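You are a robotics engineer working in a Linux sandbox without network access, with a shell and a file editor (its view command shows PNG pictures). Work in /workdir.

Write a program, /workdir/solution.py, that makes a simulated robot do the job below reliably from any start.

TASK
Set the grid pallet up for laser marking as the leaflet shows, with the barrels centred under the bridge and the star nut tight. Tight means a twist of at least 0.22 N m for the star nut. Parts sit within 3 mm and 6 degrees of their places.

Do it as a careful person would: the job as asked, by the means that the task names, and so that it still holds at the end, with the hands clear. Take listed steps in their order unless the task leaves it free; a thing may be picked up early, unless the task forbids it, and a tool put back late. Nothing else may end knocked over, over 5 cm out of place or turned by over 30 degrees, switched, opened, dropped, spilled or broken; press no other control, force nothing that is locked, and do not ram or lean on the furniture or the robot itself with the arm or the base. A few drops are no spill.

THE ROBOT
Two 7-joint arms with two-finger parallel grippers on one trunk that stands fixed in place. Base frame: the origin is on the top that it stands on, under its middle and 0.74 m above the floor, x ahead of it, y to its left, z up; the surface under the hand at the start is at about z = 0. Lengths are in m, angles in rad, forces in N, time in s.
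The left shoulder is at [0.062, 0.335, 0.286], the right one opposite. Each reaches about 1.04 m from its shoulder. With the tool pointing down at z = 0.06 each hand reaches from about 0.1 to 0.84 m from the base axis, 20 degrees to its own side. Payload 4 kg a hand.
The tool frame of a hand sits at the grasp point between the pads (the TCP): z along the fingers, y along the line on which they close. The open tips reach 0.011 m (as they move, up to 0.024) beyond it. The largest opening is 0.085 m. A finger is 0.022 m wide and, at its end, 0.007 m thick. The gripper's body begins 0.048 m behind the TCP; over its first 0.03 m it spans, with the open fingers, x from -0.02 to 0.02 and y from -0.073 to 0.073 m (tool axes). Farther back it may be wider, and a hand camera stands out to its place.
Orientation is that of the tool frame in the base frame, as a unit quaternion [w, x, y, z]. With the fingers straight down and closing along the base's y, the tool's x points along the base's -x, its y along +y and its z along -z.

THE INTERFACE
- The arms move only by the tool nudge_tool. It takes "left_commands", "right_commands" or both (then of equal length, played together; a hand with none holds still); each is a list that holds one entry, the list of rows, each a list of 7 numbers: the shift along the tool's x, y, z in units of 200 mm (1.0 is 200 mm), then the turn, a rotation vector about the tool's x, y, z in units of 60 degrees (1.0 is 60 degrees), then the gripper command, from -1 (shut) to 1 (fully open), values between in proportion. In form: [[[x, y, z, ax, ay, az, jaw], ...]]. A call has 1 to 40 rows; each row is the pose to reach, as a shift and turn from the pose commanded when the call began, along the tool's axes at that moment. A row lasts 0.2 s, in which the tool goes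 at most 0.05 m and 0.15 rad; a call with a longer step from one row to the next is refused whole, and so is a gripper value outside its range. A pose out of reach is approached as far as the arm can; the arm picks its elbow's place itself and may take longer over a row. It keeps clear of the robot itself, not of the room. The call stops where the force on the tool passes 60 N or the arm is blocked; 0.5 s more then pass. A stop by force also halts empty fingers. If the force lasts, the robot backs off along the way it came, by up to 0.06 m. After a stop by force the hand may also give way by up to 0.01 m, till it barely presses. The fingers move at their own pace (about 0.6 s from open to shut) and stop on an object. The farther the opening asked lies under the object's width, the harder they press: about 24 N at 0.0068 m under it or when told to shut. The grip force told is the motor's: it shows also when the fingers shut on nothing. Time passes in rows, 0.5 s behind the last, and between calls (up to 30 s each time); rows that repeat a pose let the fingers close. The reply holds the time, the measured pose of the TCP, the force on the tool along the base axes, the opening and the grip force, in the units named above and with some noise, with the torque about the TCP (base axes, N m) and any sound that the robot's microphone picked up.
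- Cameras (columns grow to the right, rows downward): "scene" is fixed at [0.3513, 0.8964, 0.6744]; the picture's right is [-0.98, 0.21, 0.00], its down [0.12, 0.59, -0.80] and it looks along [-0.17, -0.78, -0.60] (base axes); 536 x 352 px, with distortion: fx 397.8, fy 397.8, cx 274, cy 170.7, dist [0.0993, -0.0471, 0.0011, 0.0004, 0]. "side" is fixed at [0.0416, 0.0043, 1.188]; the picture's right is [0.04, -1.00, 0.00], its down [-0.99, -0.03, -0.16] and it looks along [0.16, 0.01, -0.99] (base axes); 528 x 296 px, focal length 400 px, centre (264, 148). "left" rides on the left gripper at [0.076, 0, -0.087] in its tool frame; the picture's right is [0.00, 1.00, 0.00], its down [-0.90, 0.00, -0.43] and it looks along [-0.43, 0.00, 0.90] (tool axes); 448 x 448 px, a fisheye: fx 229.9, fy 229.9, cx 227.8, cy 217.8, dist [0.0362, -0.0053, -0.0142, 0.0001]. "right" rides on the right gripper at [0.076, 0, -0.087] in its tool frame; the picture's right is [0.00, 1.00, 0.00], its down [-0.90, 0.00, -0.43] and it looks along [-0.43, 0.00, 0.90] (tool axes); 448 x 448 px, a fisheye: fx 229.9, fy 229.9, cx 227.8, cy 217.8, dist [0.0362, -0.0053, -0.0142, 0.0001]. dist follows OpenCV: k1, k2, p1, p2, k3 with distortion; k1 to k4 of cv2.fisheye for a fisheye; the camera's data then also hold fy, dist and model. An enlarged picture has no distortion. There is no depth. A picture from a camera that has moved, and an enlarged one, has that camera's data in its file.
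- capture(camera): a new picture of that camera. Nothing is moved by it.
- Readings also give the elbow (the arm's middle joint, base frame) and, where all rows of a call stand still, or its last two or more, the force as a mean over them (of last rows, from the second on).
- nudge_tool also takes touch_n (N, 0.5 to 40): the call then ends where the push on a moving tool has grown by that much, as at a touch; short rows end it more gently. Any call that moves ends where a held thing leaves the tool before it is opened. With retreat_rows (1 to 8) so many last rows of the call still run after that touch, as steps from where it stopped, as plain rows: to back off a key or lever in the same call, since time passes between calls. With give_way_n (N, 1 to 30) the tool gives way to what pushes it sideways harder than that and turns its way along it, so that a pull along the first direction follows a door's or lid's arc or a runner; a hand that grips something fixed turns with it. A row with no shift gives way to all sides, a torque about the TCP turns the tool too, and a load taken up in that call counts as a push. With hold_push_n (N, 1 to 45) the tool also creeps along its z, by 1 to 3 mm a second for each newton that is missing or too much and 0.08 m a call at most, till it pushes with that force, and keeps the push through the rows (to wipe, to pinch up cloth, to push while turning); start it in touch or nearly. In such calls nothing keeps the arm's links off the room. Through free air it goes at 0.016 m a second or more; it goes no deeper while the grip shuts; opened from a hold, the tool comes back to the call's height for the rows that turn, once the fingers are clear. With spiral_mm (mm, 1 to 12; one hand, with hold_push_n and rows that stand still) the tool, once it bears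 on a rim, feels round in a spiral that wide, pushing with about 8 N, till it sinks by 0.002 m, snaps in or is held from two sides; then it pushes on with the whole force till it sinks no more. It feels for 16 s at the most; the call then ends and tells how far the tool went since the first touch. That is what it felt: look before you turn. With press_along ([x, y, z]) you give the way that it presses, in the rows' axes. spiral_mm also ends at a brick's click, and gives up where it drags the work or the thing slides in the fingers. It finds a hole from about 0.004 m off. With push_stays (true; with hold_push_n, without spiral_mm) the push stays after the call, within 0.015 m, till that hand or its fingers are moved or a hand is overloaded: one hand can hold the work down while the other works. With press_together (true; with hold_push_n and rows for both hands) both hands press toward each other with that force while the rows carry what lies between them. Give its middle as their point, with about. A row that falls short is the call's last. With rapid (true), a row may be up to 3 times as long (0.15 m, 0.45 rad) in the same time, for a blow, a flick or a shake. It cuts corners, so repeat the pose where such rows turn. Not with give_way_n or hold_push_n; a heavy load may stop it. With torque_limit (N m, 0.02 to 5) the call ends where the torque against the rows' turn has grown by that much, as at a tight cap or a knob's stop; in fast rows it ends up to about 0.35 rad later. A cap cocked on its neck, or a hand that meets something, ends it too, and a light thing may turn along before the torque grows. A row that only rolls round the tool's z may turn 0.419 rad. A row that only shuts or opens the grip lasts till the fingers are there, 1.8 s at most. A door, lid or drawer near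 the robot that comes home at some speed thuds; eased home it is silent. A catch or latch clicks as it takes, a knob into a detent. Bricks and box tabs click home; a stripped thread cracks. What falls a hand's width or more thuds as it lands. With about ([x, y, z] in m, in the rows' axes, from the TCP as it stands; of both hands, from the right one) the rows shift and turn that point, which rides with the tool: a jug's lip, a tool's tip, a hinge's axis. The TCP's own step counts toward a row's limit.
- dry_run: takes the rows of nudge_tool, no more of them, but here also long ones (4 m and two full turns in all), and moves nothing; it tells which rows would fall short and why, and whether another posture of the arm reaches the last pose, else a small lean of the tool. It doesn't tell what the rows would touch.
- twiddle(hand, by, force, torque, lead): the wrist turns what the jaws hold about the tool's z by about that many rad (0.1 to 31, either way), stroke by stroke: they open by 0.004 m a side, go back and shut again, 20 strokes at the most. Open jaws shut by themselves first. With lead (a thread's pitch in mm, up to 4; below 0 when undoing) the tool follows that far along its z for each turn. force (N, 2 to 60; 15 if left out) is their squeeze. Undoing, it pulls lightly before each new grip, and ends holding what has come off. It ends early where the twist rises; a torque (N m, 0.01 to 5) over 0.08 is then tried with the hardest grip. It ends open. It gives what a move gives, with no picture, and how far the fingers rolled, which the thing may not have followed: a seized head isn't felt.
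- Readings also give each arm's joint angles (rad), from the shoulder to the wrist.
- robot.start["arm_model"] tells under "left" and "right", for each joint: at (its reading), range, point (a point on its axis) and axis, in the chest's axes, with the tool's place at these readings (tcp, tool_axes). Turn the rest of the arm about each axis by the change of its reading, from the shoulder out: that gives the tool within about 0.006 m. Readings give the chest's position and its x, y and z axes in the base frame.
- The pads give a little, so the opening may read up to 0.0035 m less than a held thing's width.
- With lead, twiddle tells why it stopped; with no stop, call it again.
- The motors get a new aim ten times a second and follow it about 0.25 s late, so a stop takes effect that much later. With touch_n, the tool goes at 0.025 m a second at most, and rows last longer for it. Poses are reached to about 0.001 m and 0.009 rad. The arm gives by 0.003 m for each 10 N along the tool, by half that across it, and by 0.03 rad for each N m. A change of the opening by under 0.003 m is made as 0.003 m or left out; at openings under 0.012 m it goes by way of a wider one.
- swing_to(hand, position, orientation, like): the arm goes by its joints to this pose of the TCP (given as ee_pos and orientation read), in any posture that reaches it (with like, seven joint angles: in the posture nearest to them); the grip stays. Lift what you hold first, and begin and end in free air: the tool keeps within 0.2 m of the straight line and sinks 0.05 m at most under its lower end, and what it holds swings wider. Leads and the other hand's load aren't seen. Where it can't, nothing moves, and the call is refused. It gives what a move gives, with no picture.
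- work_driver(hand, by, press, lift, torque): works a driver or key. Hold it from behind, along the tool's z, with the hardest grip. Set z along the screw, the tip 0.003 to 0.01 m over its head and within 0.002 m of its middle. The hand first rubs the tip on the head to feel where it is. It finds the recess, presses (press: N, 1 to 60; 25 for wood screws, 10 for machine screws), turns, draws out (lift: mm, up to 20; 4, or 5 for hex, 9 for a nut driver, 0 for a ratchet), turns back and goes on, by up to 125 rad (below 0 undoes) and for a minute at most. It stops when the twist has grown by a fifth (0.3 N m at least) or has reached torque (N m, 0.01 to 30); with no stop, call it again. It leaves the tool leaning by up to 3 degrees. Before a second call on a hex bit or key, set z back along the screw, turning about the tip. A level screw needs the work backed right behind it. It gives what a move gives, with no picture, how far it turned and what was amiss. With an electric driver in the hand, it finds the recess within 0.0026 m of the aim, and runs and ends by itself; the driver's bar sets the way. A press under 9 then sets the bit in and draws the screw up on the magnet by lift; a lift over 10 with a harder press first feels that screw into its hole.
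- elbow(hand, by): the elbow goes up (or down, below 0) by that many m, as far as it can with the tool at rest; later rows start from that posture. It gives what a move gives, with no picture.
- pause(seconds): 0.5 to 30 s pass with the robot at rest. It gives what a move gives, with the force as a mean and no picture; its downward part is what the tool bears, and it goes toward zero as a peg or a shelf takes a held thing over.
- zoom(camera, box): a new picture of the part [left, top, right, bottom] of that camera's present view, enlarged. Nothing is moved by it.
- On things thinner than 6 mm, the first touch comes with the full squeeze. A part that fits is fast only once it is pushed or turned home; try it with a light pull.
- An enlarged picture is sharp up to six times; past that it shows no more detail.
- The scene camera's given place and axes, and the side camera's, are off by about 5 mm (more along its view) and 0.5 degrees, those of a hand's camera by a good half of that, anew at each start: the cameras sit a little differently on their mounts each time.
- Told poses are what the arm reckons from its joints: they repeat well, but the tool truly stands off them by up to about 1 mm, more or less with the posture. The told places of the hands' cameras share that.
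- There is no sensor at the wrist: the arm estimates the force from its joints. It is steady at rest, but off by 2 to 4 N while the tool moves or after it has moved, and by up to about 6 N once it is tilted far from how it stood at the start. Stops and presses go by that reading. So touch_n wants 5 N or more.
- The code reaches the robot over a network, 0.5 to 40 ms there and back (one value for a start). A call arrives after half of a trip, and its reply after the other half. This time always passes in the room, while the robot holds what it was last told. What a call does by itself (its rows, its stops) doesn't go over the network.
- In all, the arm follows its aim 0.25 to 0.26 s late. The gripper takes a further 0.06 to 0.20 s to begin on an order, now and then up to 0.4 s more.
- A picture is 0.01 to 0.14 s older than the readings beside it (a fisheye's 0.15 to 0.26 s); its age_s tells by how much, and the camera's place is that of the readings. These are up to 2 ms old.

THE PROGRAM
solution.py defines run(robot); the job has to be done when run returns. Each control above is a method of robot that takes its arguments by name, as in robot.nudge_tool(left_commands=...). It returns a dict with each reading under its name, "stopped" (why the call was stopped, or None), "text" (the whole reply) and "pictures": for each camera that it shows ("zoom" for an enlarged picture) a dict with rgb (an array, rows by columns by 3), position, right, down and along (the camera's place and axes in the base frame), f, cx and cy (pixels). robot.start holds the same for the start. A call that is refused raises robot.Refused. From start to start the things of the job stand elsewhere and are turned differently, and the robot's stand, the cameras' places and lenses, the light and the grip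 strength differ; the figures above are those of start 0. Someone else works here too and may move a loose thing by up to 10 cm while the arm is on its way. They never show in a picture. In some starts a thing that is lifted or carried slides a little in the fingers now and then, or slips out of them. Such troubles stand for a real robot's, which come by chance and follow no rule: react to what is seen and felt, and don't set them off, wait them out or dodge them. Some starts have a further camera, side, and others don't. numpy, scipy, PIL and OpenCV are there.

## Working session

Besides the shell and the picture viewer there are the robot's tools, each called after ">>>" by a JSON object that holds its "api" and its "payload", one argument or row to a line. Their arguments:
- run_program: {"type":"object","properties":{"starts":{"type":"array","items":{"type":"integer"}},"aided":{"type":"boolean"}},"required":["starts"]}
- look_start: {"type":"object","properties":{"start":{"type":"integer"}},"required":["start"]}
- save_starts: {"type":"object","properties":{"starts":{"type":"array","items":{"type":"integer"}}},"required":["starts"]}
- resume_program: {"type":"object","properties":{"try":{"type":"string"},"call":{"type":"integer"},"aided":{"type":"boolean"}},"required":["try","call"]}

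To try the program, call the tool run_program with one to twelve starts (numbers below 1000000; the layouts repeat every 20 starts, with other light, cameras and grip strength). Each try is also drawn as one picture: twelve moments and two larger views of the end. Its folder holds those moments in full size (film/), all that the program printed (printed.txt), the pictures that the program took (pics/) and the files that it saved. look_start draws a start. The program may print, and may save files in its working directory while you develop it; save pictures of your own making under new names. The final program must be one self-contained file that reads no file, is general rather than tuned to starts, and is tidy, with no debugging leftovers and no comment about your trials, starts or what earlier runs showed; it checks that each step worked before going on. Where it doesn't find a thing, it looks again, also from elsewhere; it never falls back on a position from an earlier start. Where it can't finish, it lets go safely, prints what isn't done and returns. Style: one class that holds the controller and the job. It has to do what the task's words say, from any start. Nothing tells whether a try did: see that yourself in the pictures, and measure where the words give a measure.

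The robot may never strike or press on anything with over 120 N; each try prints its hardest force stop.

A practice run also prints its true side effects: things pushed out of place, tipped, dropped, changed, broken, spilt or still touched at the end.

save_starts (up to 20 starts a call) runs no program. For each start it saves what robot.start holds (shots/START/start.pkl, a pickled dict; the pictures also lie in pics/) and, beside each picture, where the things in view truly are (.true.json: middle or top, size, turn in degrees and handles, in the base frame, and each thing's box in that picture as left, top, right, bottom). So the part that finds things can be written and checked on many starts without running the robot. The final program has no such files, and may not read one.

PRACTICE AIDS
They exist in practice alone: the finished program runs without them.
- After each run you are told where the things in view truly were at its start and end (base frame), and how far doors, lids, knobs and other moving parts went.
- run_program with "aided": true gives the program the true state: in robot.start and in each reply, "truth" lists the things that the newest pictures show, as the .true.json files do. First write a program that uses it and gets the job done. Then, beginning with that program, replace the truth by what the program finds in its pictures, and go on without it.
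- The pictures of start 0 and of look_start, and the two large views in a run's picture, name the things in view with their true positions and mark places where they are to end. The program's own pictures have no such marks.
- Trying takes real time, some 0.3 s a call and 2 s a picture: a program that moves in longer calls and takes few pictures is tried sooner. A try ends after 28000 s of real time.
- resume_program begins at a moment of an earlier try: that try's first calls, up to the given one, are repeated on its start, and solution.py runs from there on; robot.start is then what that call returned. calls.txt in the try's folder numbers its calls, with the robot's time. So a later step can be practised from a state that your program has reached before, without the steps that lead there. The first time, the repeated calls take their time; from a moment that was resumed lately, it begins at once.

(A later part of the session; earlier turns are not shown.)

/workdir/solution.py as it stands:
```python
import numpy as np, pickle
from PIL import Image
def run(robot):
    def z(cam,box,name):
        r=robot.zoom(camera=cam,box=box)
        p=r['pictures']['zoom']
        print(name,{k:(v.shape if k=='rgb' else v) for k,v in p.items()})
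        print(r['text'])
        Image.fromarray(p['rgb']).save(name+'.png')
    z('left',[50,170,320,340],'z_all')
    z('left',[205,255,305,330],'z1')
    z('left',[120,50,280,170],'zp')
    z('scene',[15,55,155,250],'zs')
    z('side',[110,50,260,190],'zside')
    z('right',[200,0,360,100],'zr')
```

View /workdir/m_side.png

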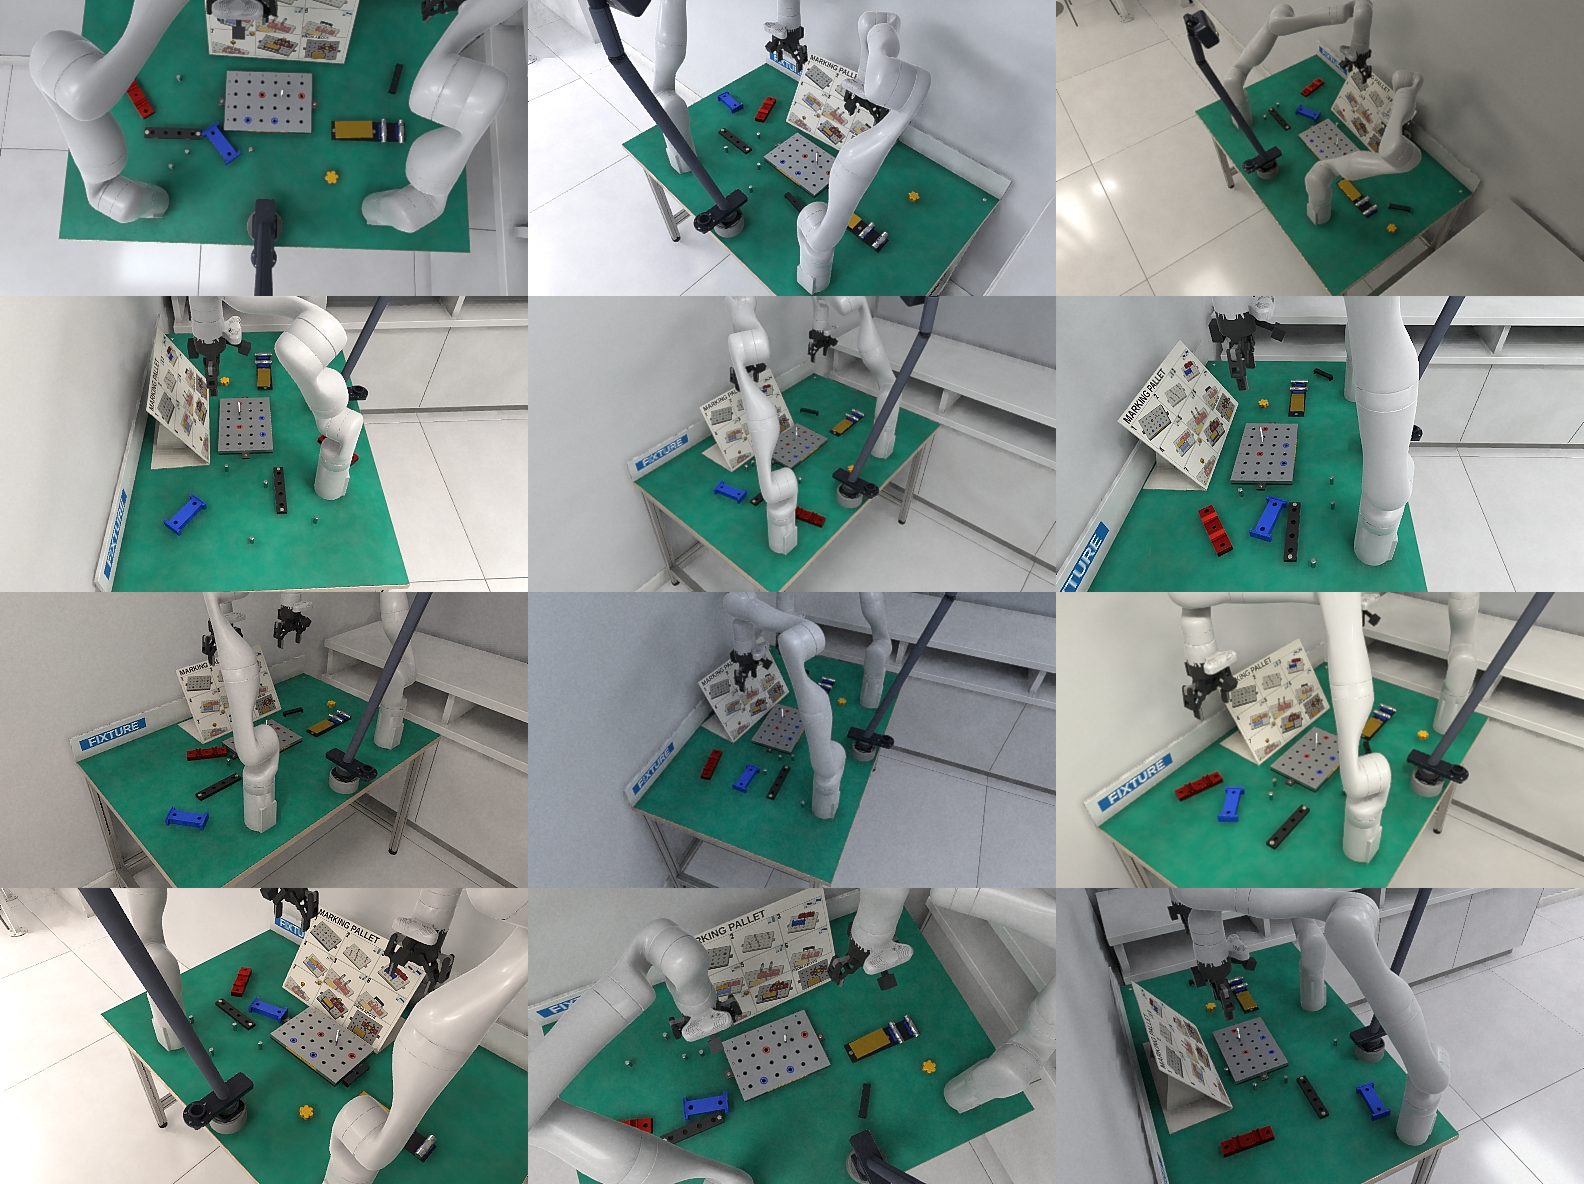

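View /workdir/m_scene.png

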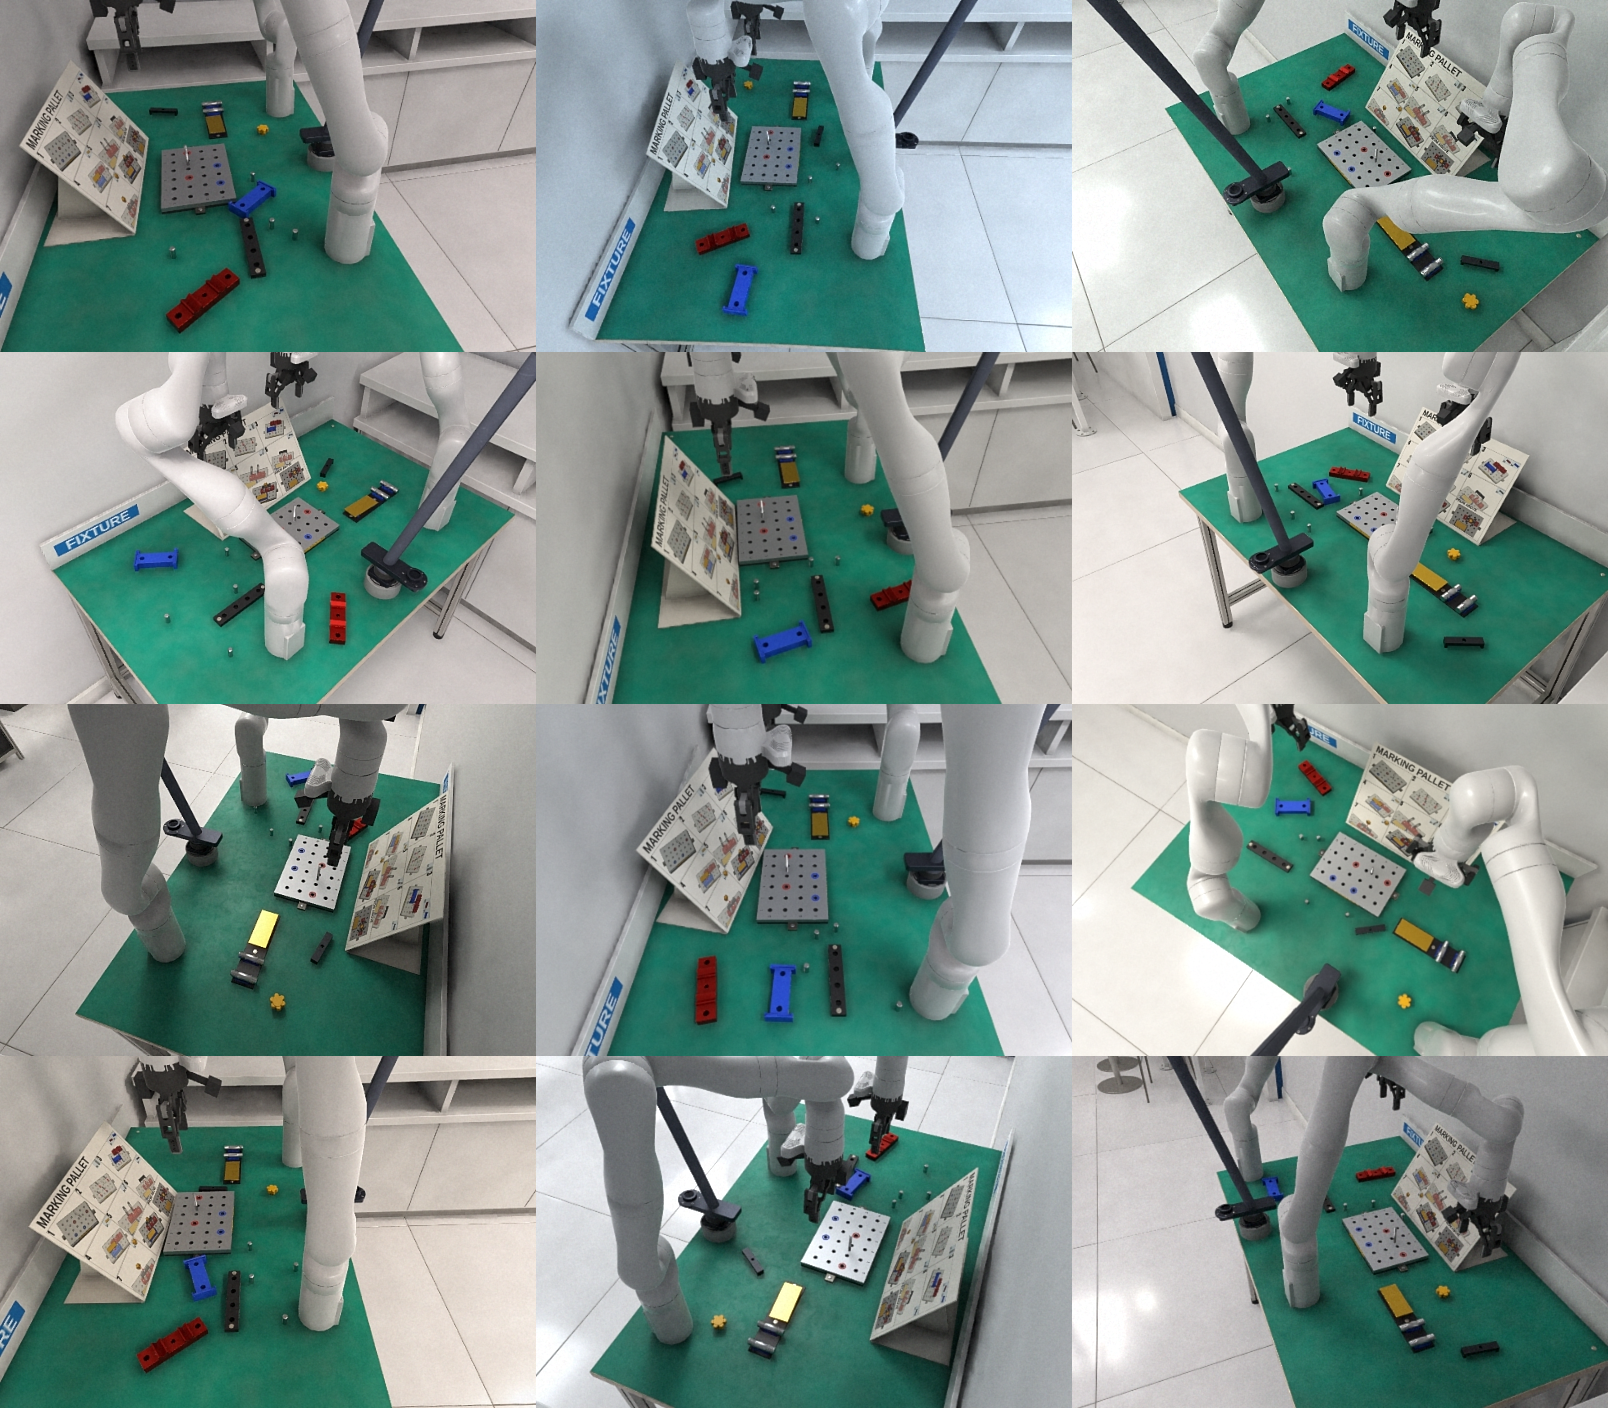

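```bash
cd /workdir; ls -R runs/002_start0; cat runs/002_start0/calls.txt; python3 - <<'E'
from PIL import Image
import glob,os
fs=[f for n in ['z_all','z1','zp','zs','zside','zr'] for f in glob.glob(f'/workdir/runs/002_start0/**/{n}.png',recursive=True)]
M=Image.new('RGB',(540*3,448*2))
for i,f in enumerate(fs):
    im=Image.open(f)
    if i<3: im=im.rotate(180)
    M.paste(im,((i%3)*540,(i//3)*448))
M.save('/workdir/m.png')
E
```

```text
runs/002_start0:
calls.txt
film
film.png
pics
printed.txt
solution.py
z1.png
z_all.png
zp.png
zr.png
zs.png
zside.png

runs/002_start0/film:
00_0s.png
01_0s.png
02_0s.png
03_0s.png
04_0s.png
05_0s.png
06_1s.png
07_1s.png
08_1s.png
09_1s.png
10_1s.png
11_1s.png

runs/002_start0/pics:
000_left.json
000_left.png
000_right.json
000_right.png
000_scene.json
000_scene.png
000_side.json
000_side.png
001_zoom.json
001_zoom.png
002_zoom.json
002_zoom.png
003_zoom.json
003_zoom.png
004_zoom.json
004_zoom.png
005_zoom.json
005_zoom.png
006_zoom.json
006_zoom.png
1 0.0 s zoom
2 0.2 s zoom
3 0.3 s zoom
4 0.4 s zoom
5 0.5 s zoom
6 0.6 s zoom
```

View /workdir/m.png

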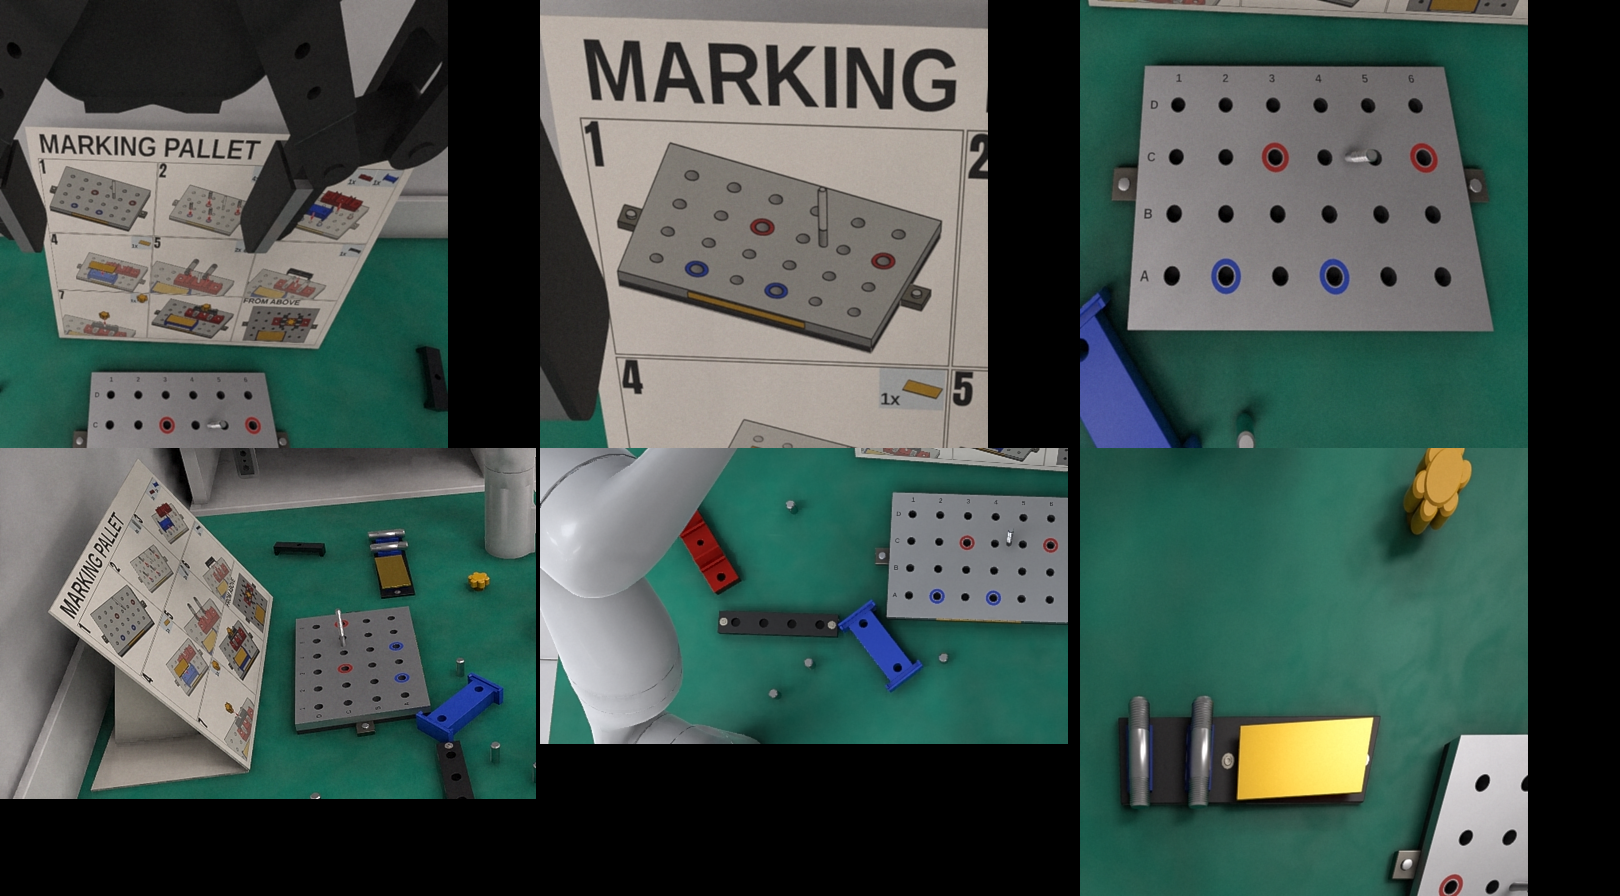

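```bash
cd /workdir; cat > lib0.py <<'E'
import numpy as np, cv2, pickle, time
from PIL import Image
from scipy.spatial.transform import Rotation as Rot

def quat_R(q): return Rot.from_quat([q[1],q[2],q[3],q[0]]).as_matrix()
def R_quat(R):
    q=Rot.from_matrix(R).as_quat(); return [float(q[3]),float(q[0]),float(q[1]),float(q[2])]
DOWN=np.diag([-1.,1,-1])
def down(yaw=0,pitch=0):
    return Rot.from_euler('z',yaw).as_matrix()@Rot.from_euler('y',-pitch).as_matrix()@DOWN
def project(p,P):
    d=np.asarray(P,float)-p['position']
    x,y,z=d@p['right'],d@p['down'],d@p['along']
    if p.get('model')=='fisheye':
        r=np.hypot(x,y)+1e-12; t=np.arctan2(r,z); k=p['dist']
        td=t*(1+k[0]*t**2+k[1]*t**4+k[2]*t**6+k[3]*t**8)
        a,b=x/r*td,y/r*td
    else:
        a,b=x/z,y/z
        if p.get('model')=='radial':
            k1,k2,p1,p2,k3=p['dist']; r2=a*a+b*b; s=1+k1*r2+k2*r2**2+k3*r2**3
            a,b=a*s+2*p1*a*b+p2*(r2+2*a*a),b*s+p1*(r2+2*b*b)+2*p2*a*b
    return np.stack([p['cx']+p['f']*a,p['cy']+p.get('fy',p['f'])*b],-1)
class C:
    def __init__(s,robot):
        s.r=robot; s.st=dict(robot.start); s.jaw={'left':1.,'right':1.}; s.pics=dict(robot.start['pictures'])
    def up(s,r):
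        s.st.update({k:v for k,v in r.items() if k!='pictures'}); s.pics.update(r.get('pictures',{})); return r
    def pos(s,h): return np.array(s.st[h+'_ee_pos'])
    def rot(s,h): return quat_R(s.st[h+'_orientation'])
    def move(s,h,p=None,R=None,jaw=None,step=0.045,astep=0.14,hold=0,**kw):
        p0,R0=s.pos(h),s.rot(h)
        p=p0 if p is None else np.asarray(p,float); R=R0 if R is None else R
        if jaw is not None: s.jaw[h]=jaw
        d=R0.T@(p-p0); w=Rot.from_matrix(R0.T@R).as_rotvec()
        n=max(1,int(np.ceil(max(np.linalg.norm(d)/step,np.linalg.norm(w)/astep))))
        n=min(n,40-hold)
        rows=[[*(d*min(1,(i+1)/n)/0.2),*(w*min(1,(i+1)/n)/(np.pi/3)),s.jaw[h]] for i in range(n+hold)]
        rows=[[float(x) for x in r] for r in rows]
        return s.up(s.r.nudge_tool(**{h+'_commands':[rows]},**kw))
    def cap(s,cam): return s.up(s.r.capture(camera=cam))['pictures'][cam]
    def zoom(s,cam,box): return s.r.zoom(camera=cam,box=[int(round(b)) for b in box])['pictures']['zoom']
def save(p,name):
    Image.fromarray(p['rgb']).save(name+'.png'); pickle.dump(p,open(name+'.pkl','wb'))
E
cat lib0.py > solution.py; cat >> solution.py <<'E'
def run(robot):
    c=C(robot)
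    t=time.time()
    r=c.move('left',[0.36,-0.025,0.36],down(0,0.55))
    print(r['text'],r.keys(),r['pictures'].keys(),time.time()-t)
    p=c.cap('left'); save(p,'a')
    # panel centres
    bl=np.array([0.512,-0.02,0.0]); top=np.array([0.70,-0.028,0.265])
    for i,v in enumerate([0.72,0.43,0.15]):
        for j,u in enumerate([0.135,0,-0.135]):
            P=bl+(top-bl)*v+np.array([0.035*u,u,0])
            q=project(p,P); h=0.085/np.linalg.norm(P-p['position'])*230
            save(c.zoom('left',[q[0]-h,q[1]-h,q[0]+h,q[1]+h]),f'p{i}{j}')
E
```

```text
(no output)
```

>>> {"api": "run_program", "payload": {
  "starts": [0]
}}

```text
start 0: the program ran to its end; ended at 3 s after 11 calls; force stops 0; side effects: none; picture: runs/003_start0/film.png
truly, at the start (base frame, m): locating pin middle [0.221, 0.047, 0.015], turned -160.0 degrees; locating pin middle [0.436, 0.275, 0.015], turned 73.0 degrees; locating pin middle [0.163, 0.281, 0.015], turned 158.0 degrees; locating pin middle [0.208, 0.235, 0.015], turned 168.0 degrees; sensor barrel middle [0.29, -0.347, 0.018], turned -90.0 degrees; sensor barrel middle [0.29, -0.399, 0.018], turned -90.0 degrees; plate nest middle [0.236, 0.137, 0.013], turned -140.0 degrees; vee block middle [0.378, 0.402, 0.014], turned -146.0 degrees; blank tag middle [0.293, -0.259, 0.016], turned -87.0 degrees; clamp bridge middle [0.457, -0.39, 0.01], turned -16.0 degrees; star nut middle [0.146, -0.192, 0.013], turned 39.0 degrees; leaflet middle [0.608, -0.025, 0.133], turned -92.0 degrees
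truly, at the end (base frame, m): locating pin middle [0.221, 0.047, 0.015], turned -160.0 degrees; locating pin middle [0.436, 0.275, 0.015], turned 73.0 degrees; locating pin middle [0.163, 0.281, 0.015], turned 158.0 degrees; locating pin middle [0.208, 0.235, 0.015], turned 168.0 degrees; sensor barrel middle [0.29, -0.347, 0.018], turned -90.0 degrees; sensor barrel middle [0.29, -0.399, 0.018], turned -90.0 degrees; plate nest middle [0.236, 0.137, 0.013], turned -140.0 degrees; vee block middle [0.378, 0.402, 0.014], turned -146.0 degrees; blank tag middle [0.293, -0.259, 0.016], turned -87.0 degrees; clamp bridge middle [0.457, -0.39, 0.01], turned -16.0 degrees; star nut middle [0.146, -0.192, 0.013], turned 39.0 degrees; leaflet middle [0.608, -0.025, 0.133], turned -92.0 degrees
clock: 1.4
left_ee_pos: [0.36, -0.0248, 0.3597]
left_orientation: [0.272, -0.001, 0.962, 0.003]
left_wrist_force: [0.6, 1.1, 0.7]
left_torque: [-0.11, 0.28, -0.04]
left_width: 0.0853
left_finger_force: 0.1
left_joint angles: [1.122, 0.188, -0.094, 1.627, 0.581, 1.185, 1.742]
left_elbow: [0.0989, 0.262, 0.6991]
right_ee_pos: [0.4837, -0.396, 0.3503]
right_orientation: [0.0, 0.001, 1.0, -0.001]
right_wrist_force: [0.0, -0.3, -0.3]
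right_torque: [0.04, 0.0, -0.02]
right_width: 0.0853
right_finger_force: 0.1
right_joint angles: [0.548, 0.389, 1.066, 1.414, -0.337, 1.536, -2.646]
right_elbow: [0.2051, -0.2521, 0.673]
left joints allow a turn about the tool's z of: [1.396, -4.887]
chest position: [0.0001, -0.0001, 0.2858]
chest axes: [[1.0, 0.0, 0.0], [0.0, 1.0, 0.0], [0.0, 0.0, 1.0]] dict_keys(['stopped', 'text', 'clock', 'left_ee_pos', 'left_orientation', 'left_wrist_force', 'left_torque', 'left_width', 'left_finger_force', 'left_joint angles', 'left_elbow', 'right_ee_pos', 'right_orientation', 'right_wrist_force', 'right_torque', 'right_width', 'right_finger_force', 'right_joint angles', 'right_elbow', "left joints allow a turn about the tool's z of", 'chest position', 'chest axes', 'pictures']) dict_keys([]) 0.6443665027618408
```

```bash
cd /workdir; cat > mont.py <<'E'
import sys,glob
from PIL import Image, ImageDraw
def mont(fs,out,cols=3,rot=0,scale=1,label=True):
    ims=[Image.open(f).convert('RGB') for f in fs]
    ims=[im.rotate(rot) for im in ims]
    ims=[im.resize((int(im.width*scale),int(im.height*scale)),Image.LANCZOS) for im in ims]
    w=max(i.width for i in ims);h=max(i.height for i in ims)
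    M=Image.new('RGB',(w*cols,h*((len(ims)+cols-1)//cols)))
    d=ImageDraw.Draw(M)
    for i,im in enumerate(ims):
        M.paste(im,((i%cols)*w,(i//cols)*h))
        if label: d.text(((i%cols)*w+3,(i//cols)*h+2),'/'.join(fs[i].split('/')[-3:]),fill=(255,0,255))
    M.save(out)
if __name__=='__main__':
    mont(sys.argv[4:],'/workdir/m.png',int(sys.argv[1]),int(sys.argv[2]),float(sys.argv[3]))
E
python3 mont.py 3 180 1.2 runs/003_start0/p[0-2][0-2].png
```

```text
(no output)
```

View /workdir/m.png

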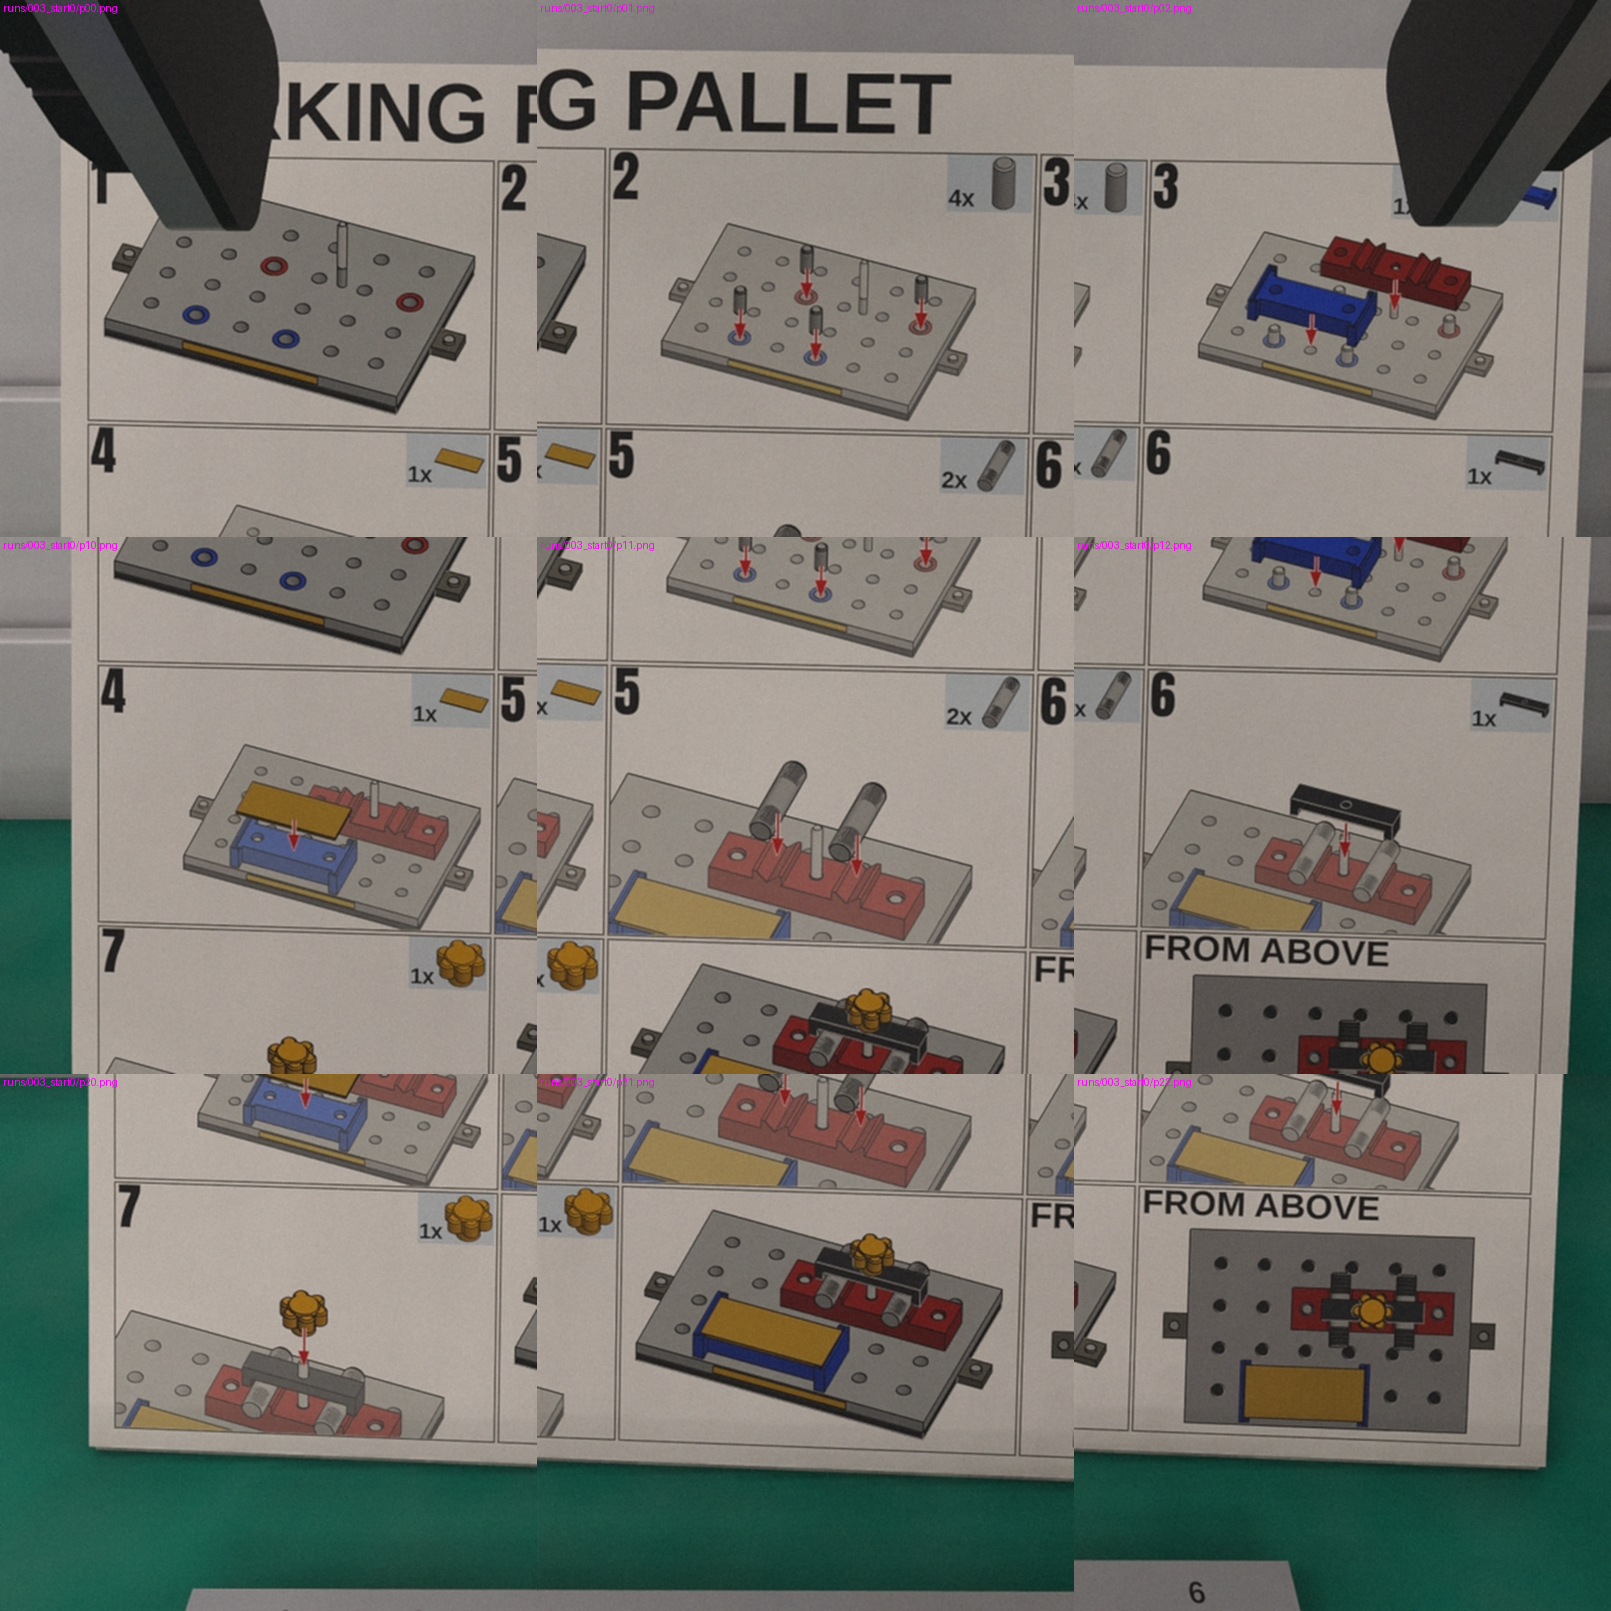

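```bash
cd /workdir; cat >> lib0.py <<'E'
CAMP=np.array([0.076,0,-0.087]); CAMA=np.array([-0.43,0,0.903])
def look(c,h,T,dist,yaw,pitch,half,name,full=False):
    T=np.array(T,float)
    R=down(yaw,pitch)
    ax=R@np.array([-0.2,0,0.98])
    cam=T-ax*dist
    p=cam-R@CAMP
    for _ in range(3):
        r=c.move(h,p,R)
        if np.linalg.norm(c.pos(h)-p)<0.004 and np.abs(c.rot(h)-R).max()<0.02: break
    c.move(h,hold=2)
    print(name,np.round(p,3),c.pos(h),r['stopped'],c.st[h+'_joint angles'])
    pp=dict(c.pics[h]); Rr=c.rot(h)
    pp.update(position=c.pos(h)+Rr@CAMP,right=Rr[:,1],down=Rr@np.array([-0.903,0,-0.43]),along=Rr@CAMA)
    q=project(pp,T); hh=np.arctan(half/dist)*230
    z=c.zoom(h,[max(0,q[0]-hh),max(0,q[1]-hh),q[0]+hh,q[1]+hh]); z['tcp']=c.pos(h); z['R']=c.rot(h); z['q']=c.st[h+'_joint angles']
    save(z,name)
    if full:
        z=dict(c.cap(h)); z['tcp']=c.pos(h); z['R']=c.rot(h); save(z,name+'_full')
E
cat lib0.py > solution.py; cat >> solution.py <<'E'
def run(robot):
    c=C(robot)
    P=[0.37,-0.02,0.02]
    look(c,'left',P,0.3,0,0,0.14,'g0',True)
    look(c,'left',P,0.3,1.2,0,0.15,'g1')
    look(c,'left',P,0.3,-1.57,0,0.15,'g2')
    look(c,'left',P,0.3,-3.0,0,0.15,'g3')
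    look(c,'left',P,0.3,-1.57,0.5,0.15,'g4')
    look(c,'left',P,0.22,0,0,0.13,'g5',True)
    look(c,'left',P,0.3,0,0.5,0.14,'g6')
    look(c,'left',[0.39,-0.06,0.05],0.2,0,0.7,0.05,'stud')
    look(c,'left',[0.39,0.0,0.02],0.18,0,0.,0.025,'hole')
    look(c,'left',P,0.3,0,0.,0.14,'g7')
    V=[0.378,0.402,0.014]
    look(c,'left',V,0.25,0,0.,0.085,'v0')
    look(c,'left',V,0.22,-0.98,0.,0.085,'v1')
    look(c,'left',V,0.22,-0.98,0.6,0.085,'v2')
    look(c,'left',[0.436,0.275,0.015],0.2,-0.5,0.6,0.025,'pin0')
    look(c,'left',[0.436,0.275,0.015],0.2,-0.5,0.0,0.025,'pin1')
    N=[0.236,0.137,0.013]
    look(c,'left',N,0.22,-0.87,0.,0.07,'n0')
    look(c,'left',N,0.22,-2.44,0.,0.07,'n1')
    look(c,'left',N,0.22,-2.44,0.6,0.07,'n2')
    look(c,'left',N,0.22,-4.0,0.6,0.07,'n3')
    c.move('left',[0.35,0.3,0.3])
    B=[0.457,-0.39,0.01]
    look(c,'right',B,0.2,0,0.,0.06,'b0')
    look(c,'right',B,0.2,1.29,0.7,0.06,'b1')
    look(c,'right',[0.29,-0.373,0.018],0.2,1.57,0.,0.06,'r0')
    look(c,'right',[0.29,-0.373,0.018],0.2,3.0,0.7,0.06,'r1')
    look(c,'right',[0.29,-0.259,0.018],0.2,3.0,0.7,0.08,'t0')
    look(c,'right',[0.146,-0.192,0.013],0.2,3.0,0.7,0.03,'s0')
    look(c,'right',[0.146,-0.192,0.013],0.2,3.0,0.,0.03,'s1')
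E
```

```text
(no output)
```

>>> {"api": "run_program", "payload": {
  "starts": [0]
}}

```text
start 0: the program ran to its end; ended at 96 s after 93 calls; force stops 0; side effects: none; picture: runs/004_start0/film.png
truly, at the start (base frame, m): locating pin middle [0.221, 0.047, 0.015], turned -160.0 degrees; locating pin middle [0.436, 0.275, 0.015], turned 73.0 degrees; locating pin middle [0.163, 0.281, 0.015], turned 158.0 degrees; locating pin middle [0.208, 0.235, 0.015], turned 168.0 degrees; sensor barrel middle [0.29, -0.347, 0.018], turned -90.0 degrees; sensor barrel middle [0.29, -0.399, 0.018], turned -90.0 degrees; plate nest middle [0.236, 0.137, 0.013], turned -140.0 degrees; vee block middle [0.378, 0.402, 0.014], turned -146.0 degrees; blank tag middle [0.293, -0.259, 0.016], turned -87.0 degrees; clamp bridge middle [0.457, -0.39, 0.01], turned -16.0 degrees; star nut middle [0.146, -0.192, 0.013], turned 39.0 degrees; leaflet middle [0.608, -0.025, 0.133], turned -92.0 degrees
truly, at the end (base frame, m): locating pin middle [0.221, 0.047, 0.015], turned -160.0 degrees; locating pin middle [0.436, 0.275, 0.015], turned 73.0 degrees; locating pin middle [0.163, 0.281, 0.015], turned 158.0 degrees; locating pin middle [0.208, 0.235, 0.015], turned 168.0 degrees; sensor barrel middle [0.29, -0.347, 0.018], turned -90.0 degrees; sensor barrel middle [0.29, -0.399, 0.018], turned -90.0 degrees; plate nest middle [0.236, 0.137, 0.013], turned -140.0 degrees; vee block middle [0.378, 0.402, 0.014], turned -146.0 degrees; blank tag middle [0.293, -0.259, 0.016], turned -87.0 degrees; clamp bridge middle [0.457, -0.39, 0.01], turned -16.0 degrees; star nut middle [0.146, -0.192, 0.013], turned 39.0 degrees; leaflet middle [0.608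, -0.025, 0.133], turned -92.0 degrees
355  0.2266] None [0.188, 0.963, -1.506, 1.482, 0.962, 1.571, 3.06]
g3 [ 0.354 -0.022  0.227] [ 0.3634 -0.0325  0.2257] None [0.288, 1.346, -2.047, 1.517, 1.353, 2.047, 3.061]
g4 [0.37  0.065 0.209] [0.3696 0.0649 0.2096] None [-0.284, 1.525, -2.241, 2.054, 1.328, 1.646, 2.864]
g5 [ 0.402 -0.02   0.149] [ 0.4026 -0.0195  0.1476] None [0.145, 1.295, -1.719, 1.571, 1.295, 1.717, 1.382]
g6 [ 0.285 -0.02   0.209] [ 0.2852 -0.0194  0.2101] None [0.464, 0.918, -1.593, 1.97, 1.297, 1.71, 0.756]
stud [ 0.347 -0.06   0.157] [ 0.3464 -0.0612  0.1565] None [0.595, 1.033, -1.33, 1.948, 1.587, 1.716, 0.7]
hole [0.43  0.    0.109] [4.301e-01 3.000e-04 1.091e-01] None [0.066, 1.278, -1.574, 1.595, 1.276, 1.56, 1.478]
g7 [ 0.386 -0.02   0.227] [ 0.3856 -0.0201  0.2272] None [0.152, 1.089, -1.686, 1.484, 1.098, 1.717, 1.445]
v0 [0.404 0.402 0.172] [0.4039 0.4025 0.171 ] None [-1.021, 1.234, -1.901, 1.997, 1.131, 1.714, 2.08]
v1 [0.396 0.375 0.143] [0.3961 0.3747 0.1424] None [-0.925, 1.358, -1.941, 2.07, 1.194, 1.775, 2.89]
v2 [0.352 0.44  0.138] [0.3598 0.4266 0.1403] None [-1.168, 1.904, -2.553, 2.232, 1.232, 2.047, 3.065]
pin0 [0.408 0.29  0.125] [0.4004 0.3125 0.128 ] None [-1.22, 1.253, -1.799, 2.529, 1.648, 1.037, 2.25]
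pin1 [0.468 0.258 0.124] [0.4676 0.2581 0.1239] None [-0.602, 1.1, -1.518, 1.861, 1.126, 1.393, 2.433]
n0 [0.257 0.113 0.142] [0.2569 0.1123 0.1414] None [-0.122, 0.908, -1.623, 2.203, 0.984, 1.237, 2.012]
n1 [0.212 0.116 0.142] [0.2114 0.1166 0.1416] None [0.127, 1.325, -2.039, 2.299, 1.075, 1.737, 3.058]
n2 [0.271 0.167 0.137] [0.2307 0.1346 0.1403] None [0.08, 1.691, -2.416, 2.302, 1.045, 2.046, 3.061]
n3 [0.266 0.102 0.137] [0.2271 0.1341 0.1402] None [0.087, 1.693, -2.416, 2.3, 1.038, 2.04, 3.068]
b0 [ 0.493 -0.39   0.119] [ 0.4932 -0.3899  0.1191] None [0.433, 0.656, 0.874, 1.84, -0.616, 0.942, -2.423]
b1 [ 0.445 -0.431  0.117] [ 0.445  -0.4315  0.1167] None [-0.721, 0.679, 0.017, 1.869, -0.735, 1.08, -0.599]
r0 [ 0.29  -0.337  0.127] [ 0.2896 -0.337   0.127 ] None [0.194, 0.147, 0.26, 2.435, -0.07, 0.571, -1.447]
r1 [ 0.332 -0.379  0.125] [ 0.3321 -0.3789  0.1252] None [-0.227, 0.717, -0.096, 1.735, 0.059, 1.391, -0.044]
t0 [ 0.332 -0.265  0.125] [ 0.3324 -0.2649  0.124 ] None [-0.028, 0.717, -0.161, 1.751, -0.068, 1.358, -0.236]
s0 [ 0.188 -0.198  0.12 ] [ 0.1883 -0.198   0.1204] None [0.094, 0.567, -0.278, 2.185, -0.211, 1.037, -0.351]
s1 [ 0.11  -0.187  0.122] [ 0.1344 -0.1898  0.1221] None [-0.11, 0.23, -0.972, 2.531, 0.009, 0.597, -1.011]
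```

```bash
cd /workdir; R=runs/004_start0; python3 mont.py 4 0 0.9 $R/g0_full.png $R/g[0-6].png $R/stud.png $R/hole.png $R/pin0.png $R/pin1.png; cp m.png m1.png;  python3 mont.py 4 0 0.9 $R/v[0-2].png $R/n[0-3].png $R/b[01].png $R/r[01].png $R/t0.png $R/s[01].png
```

```text
(no output)
```

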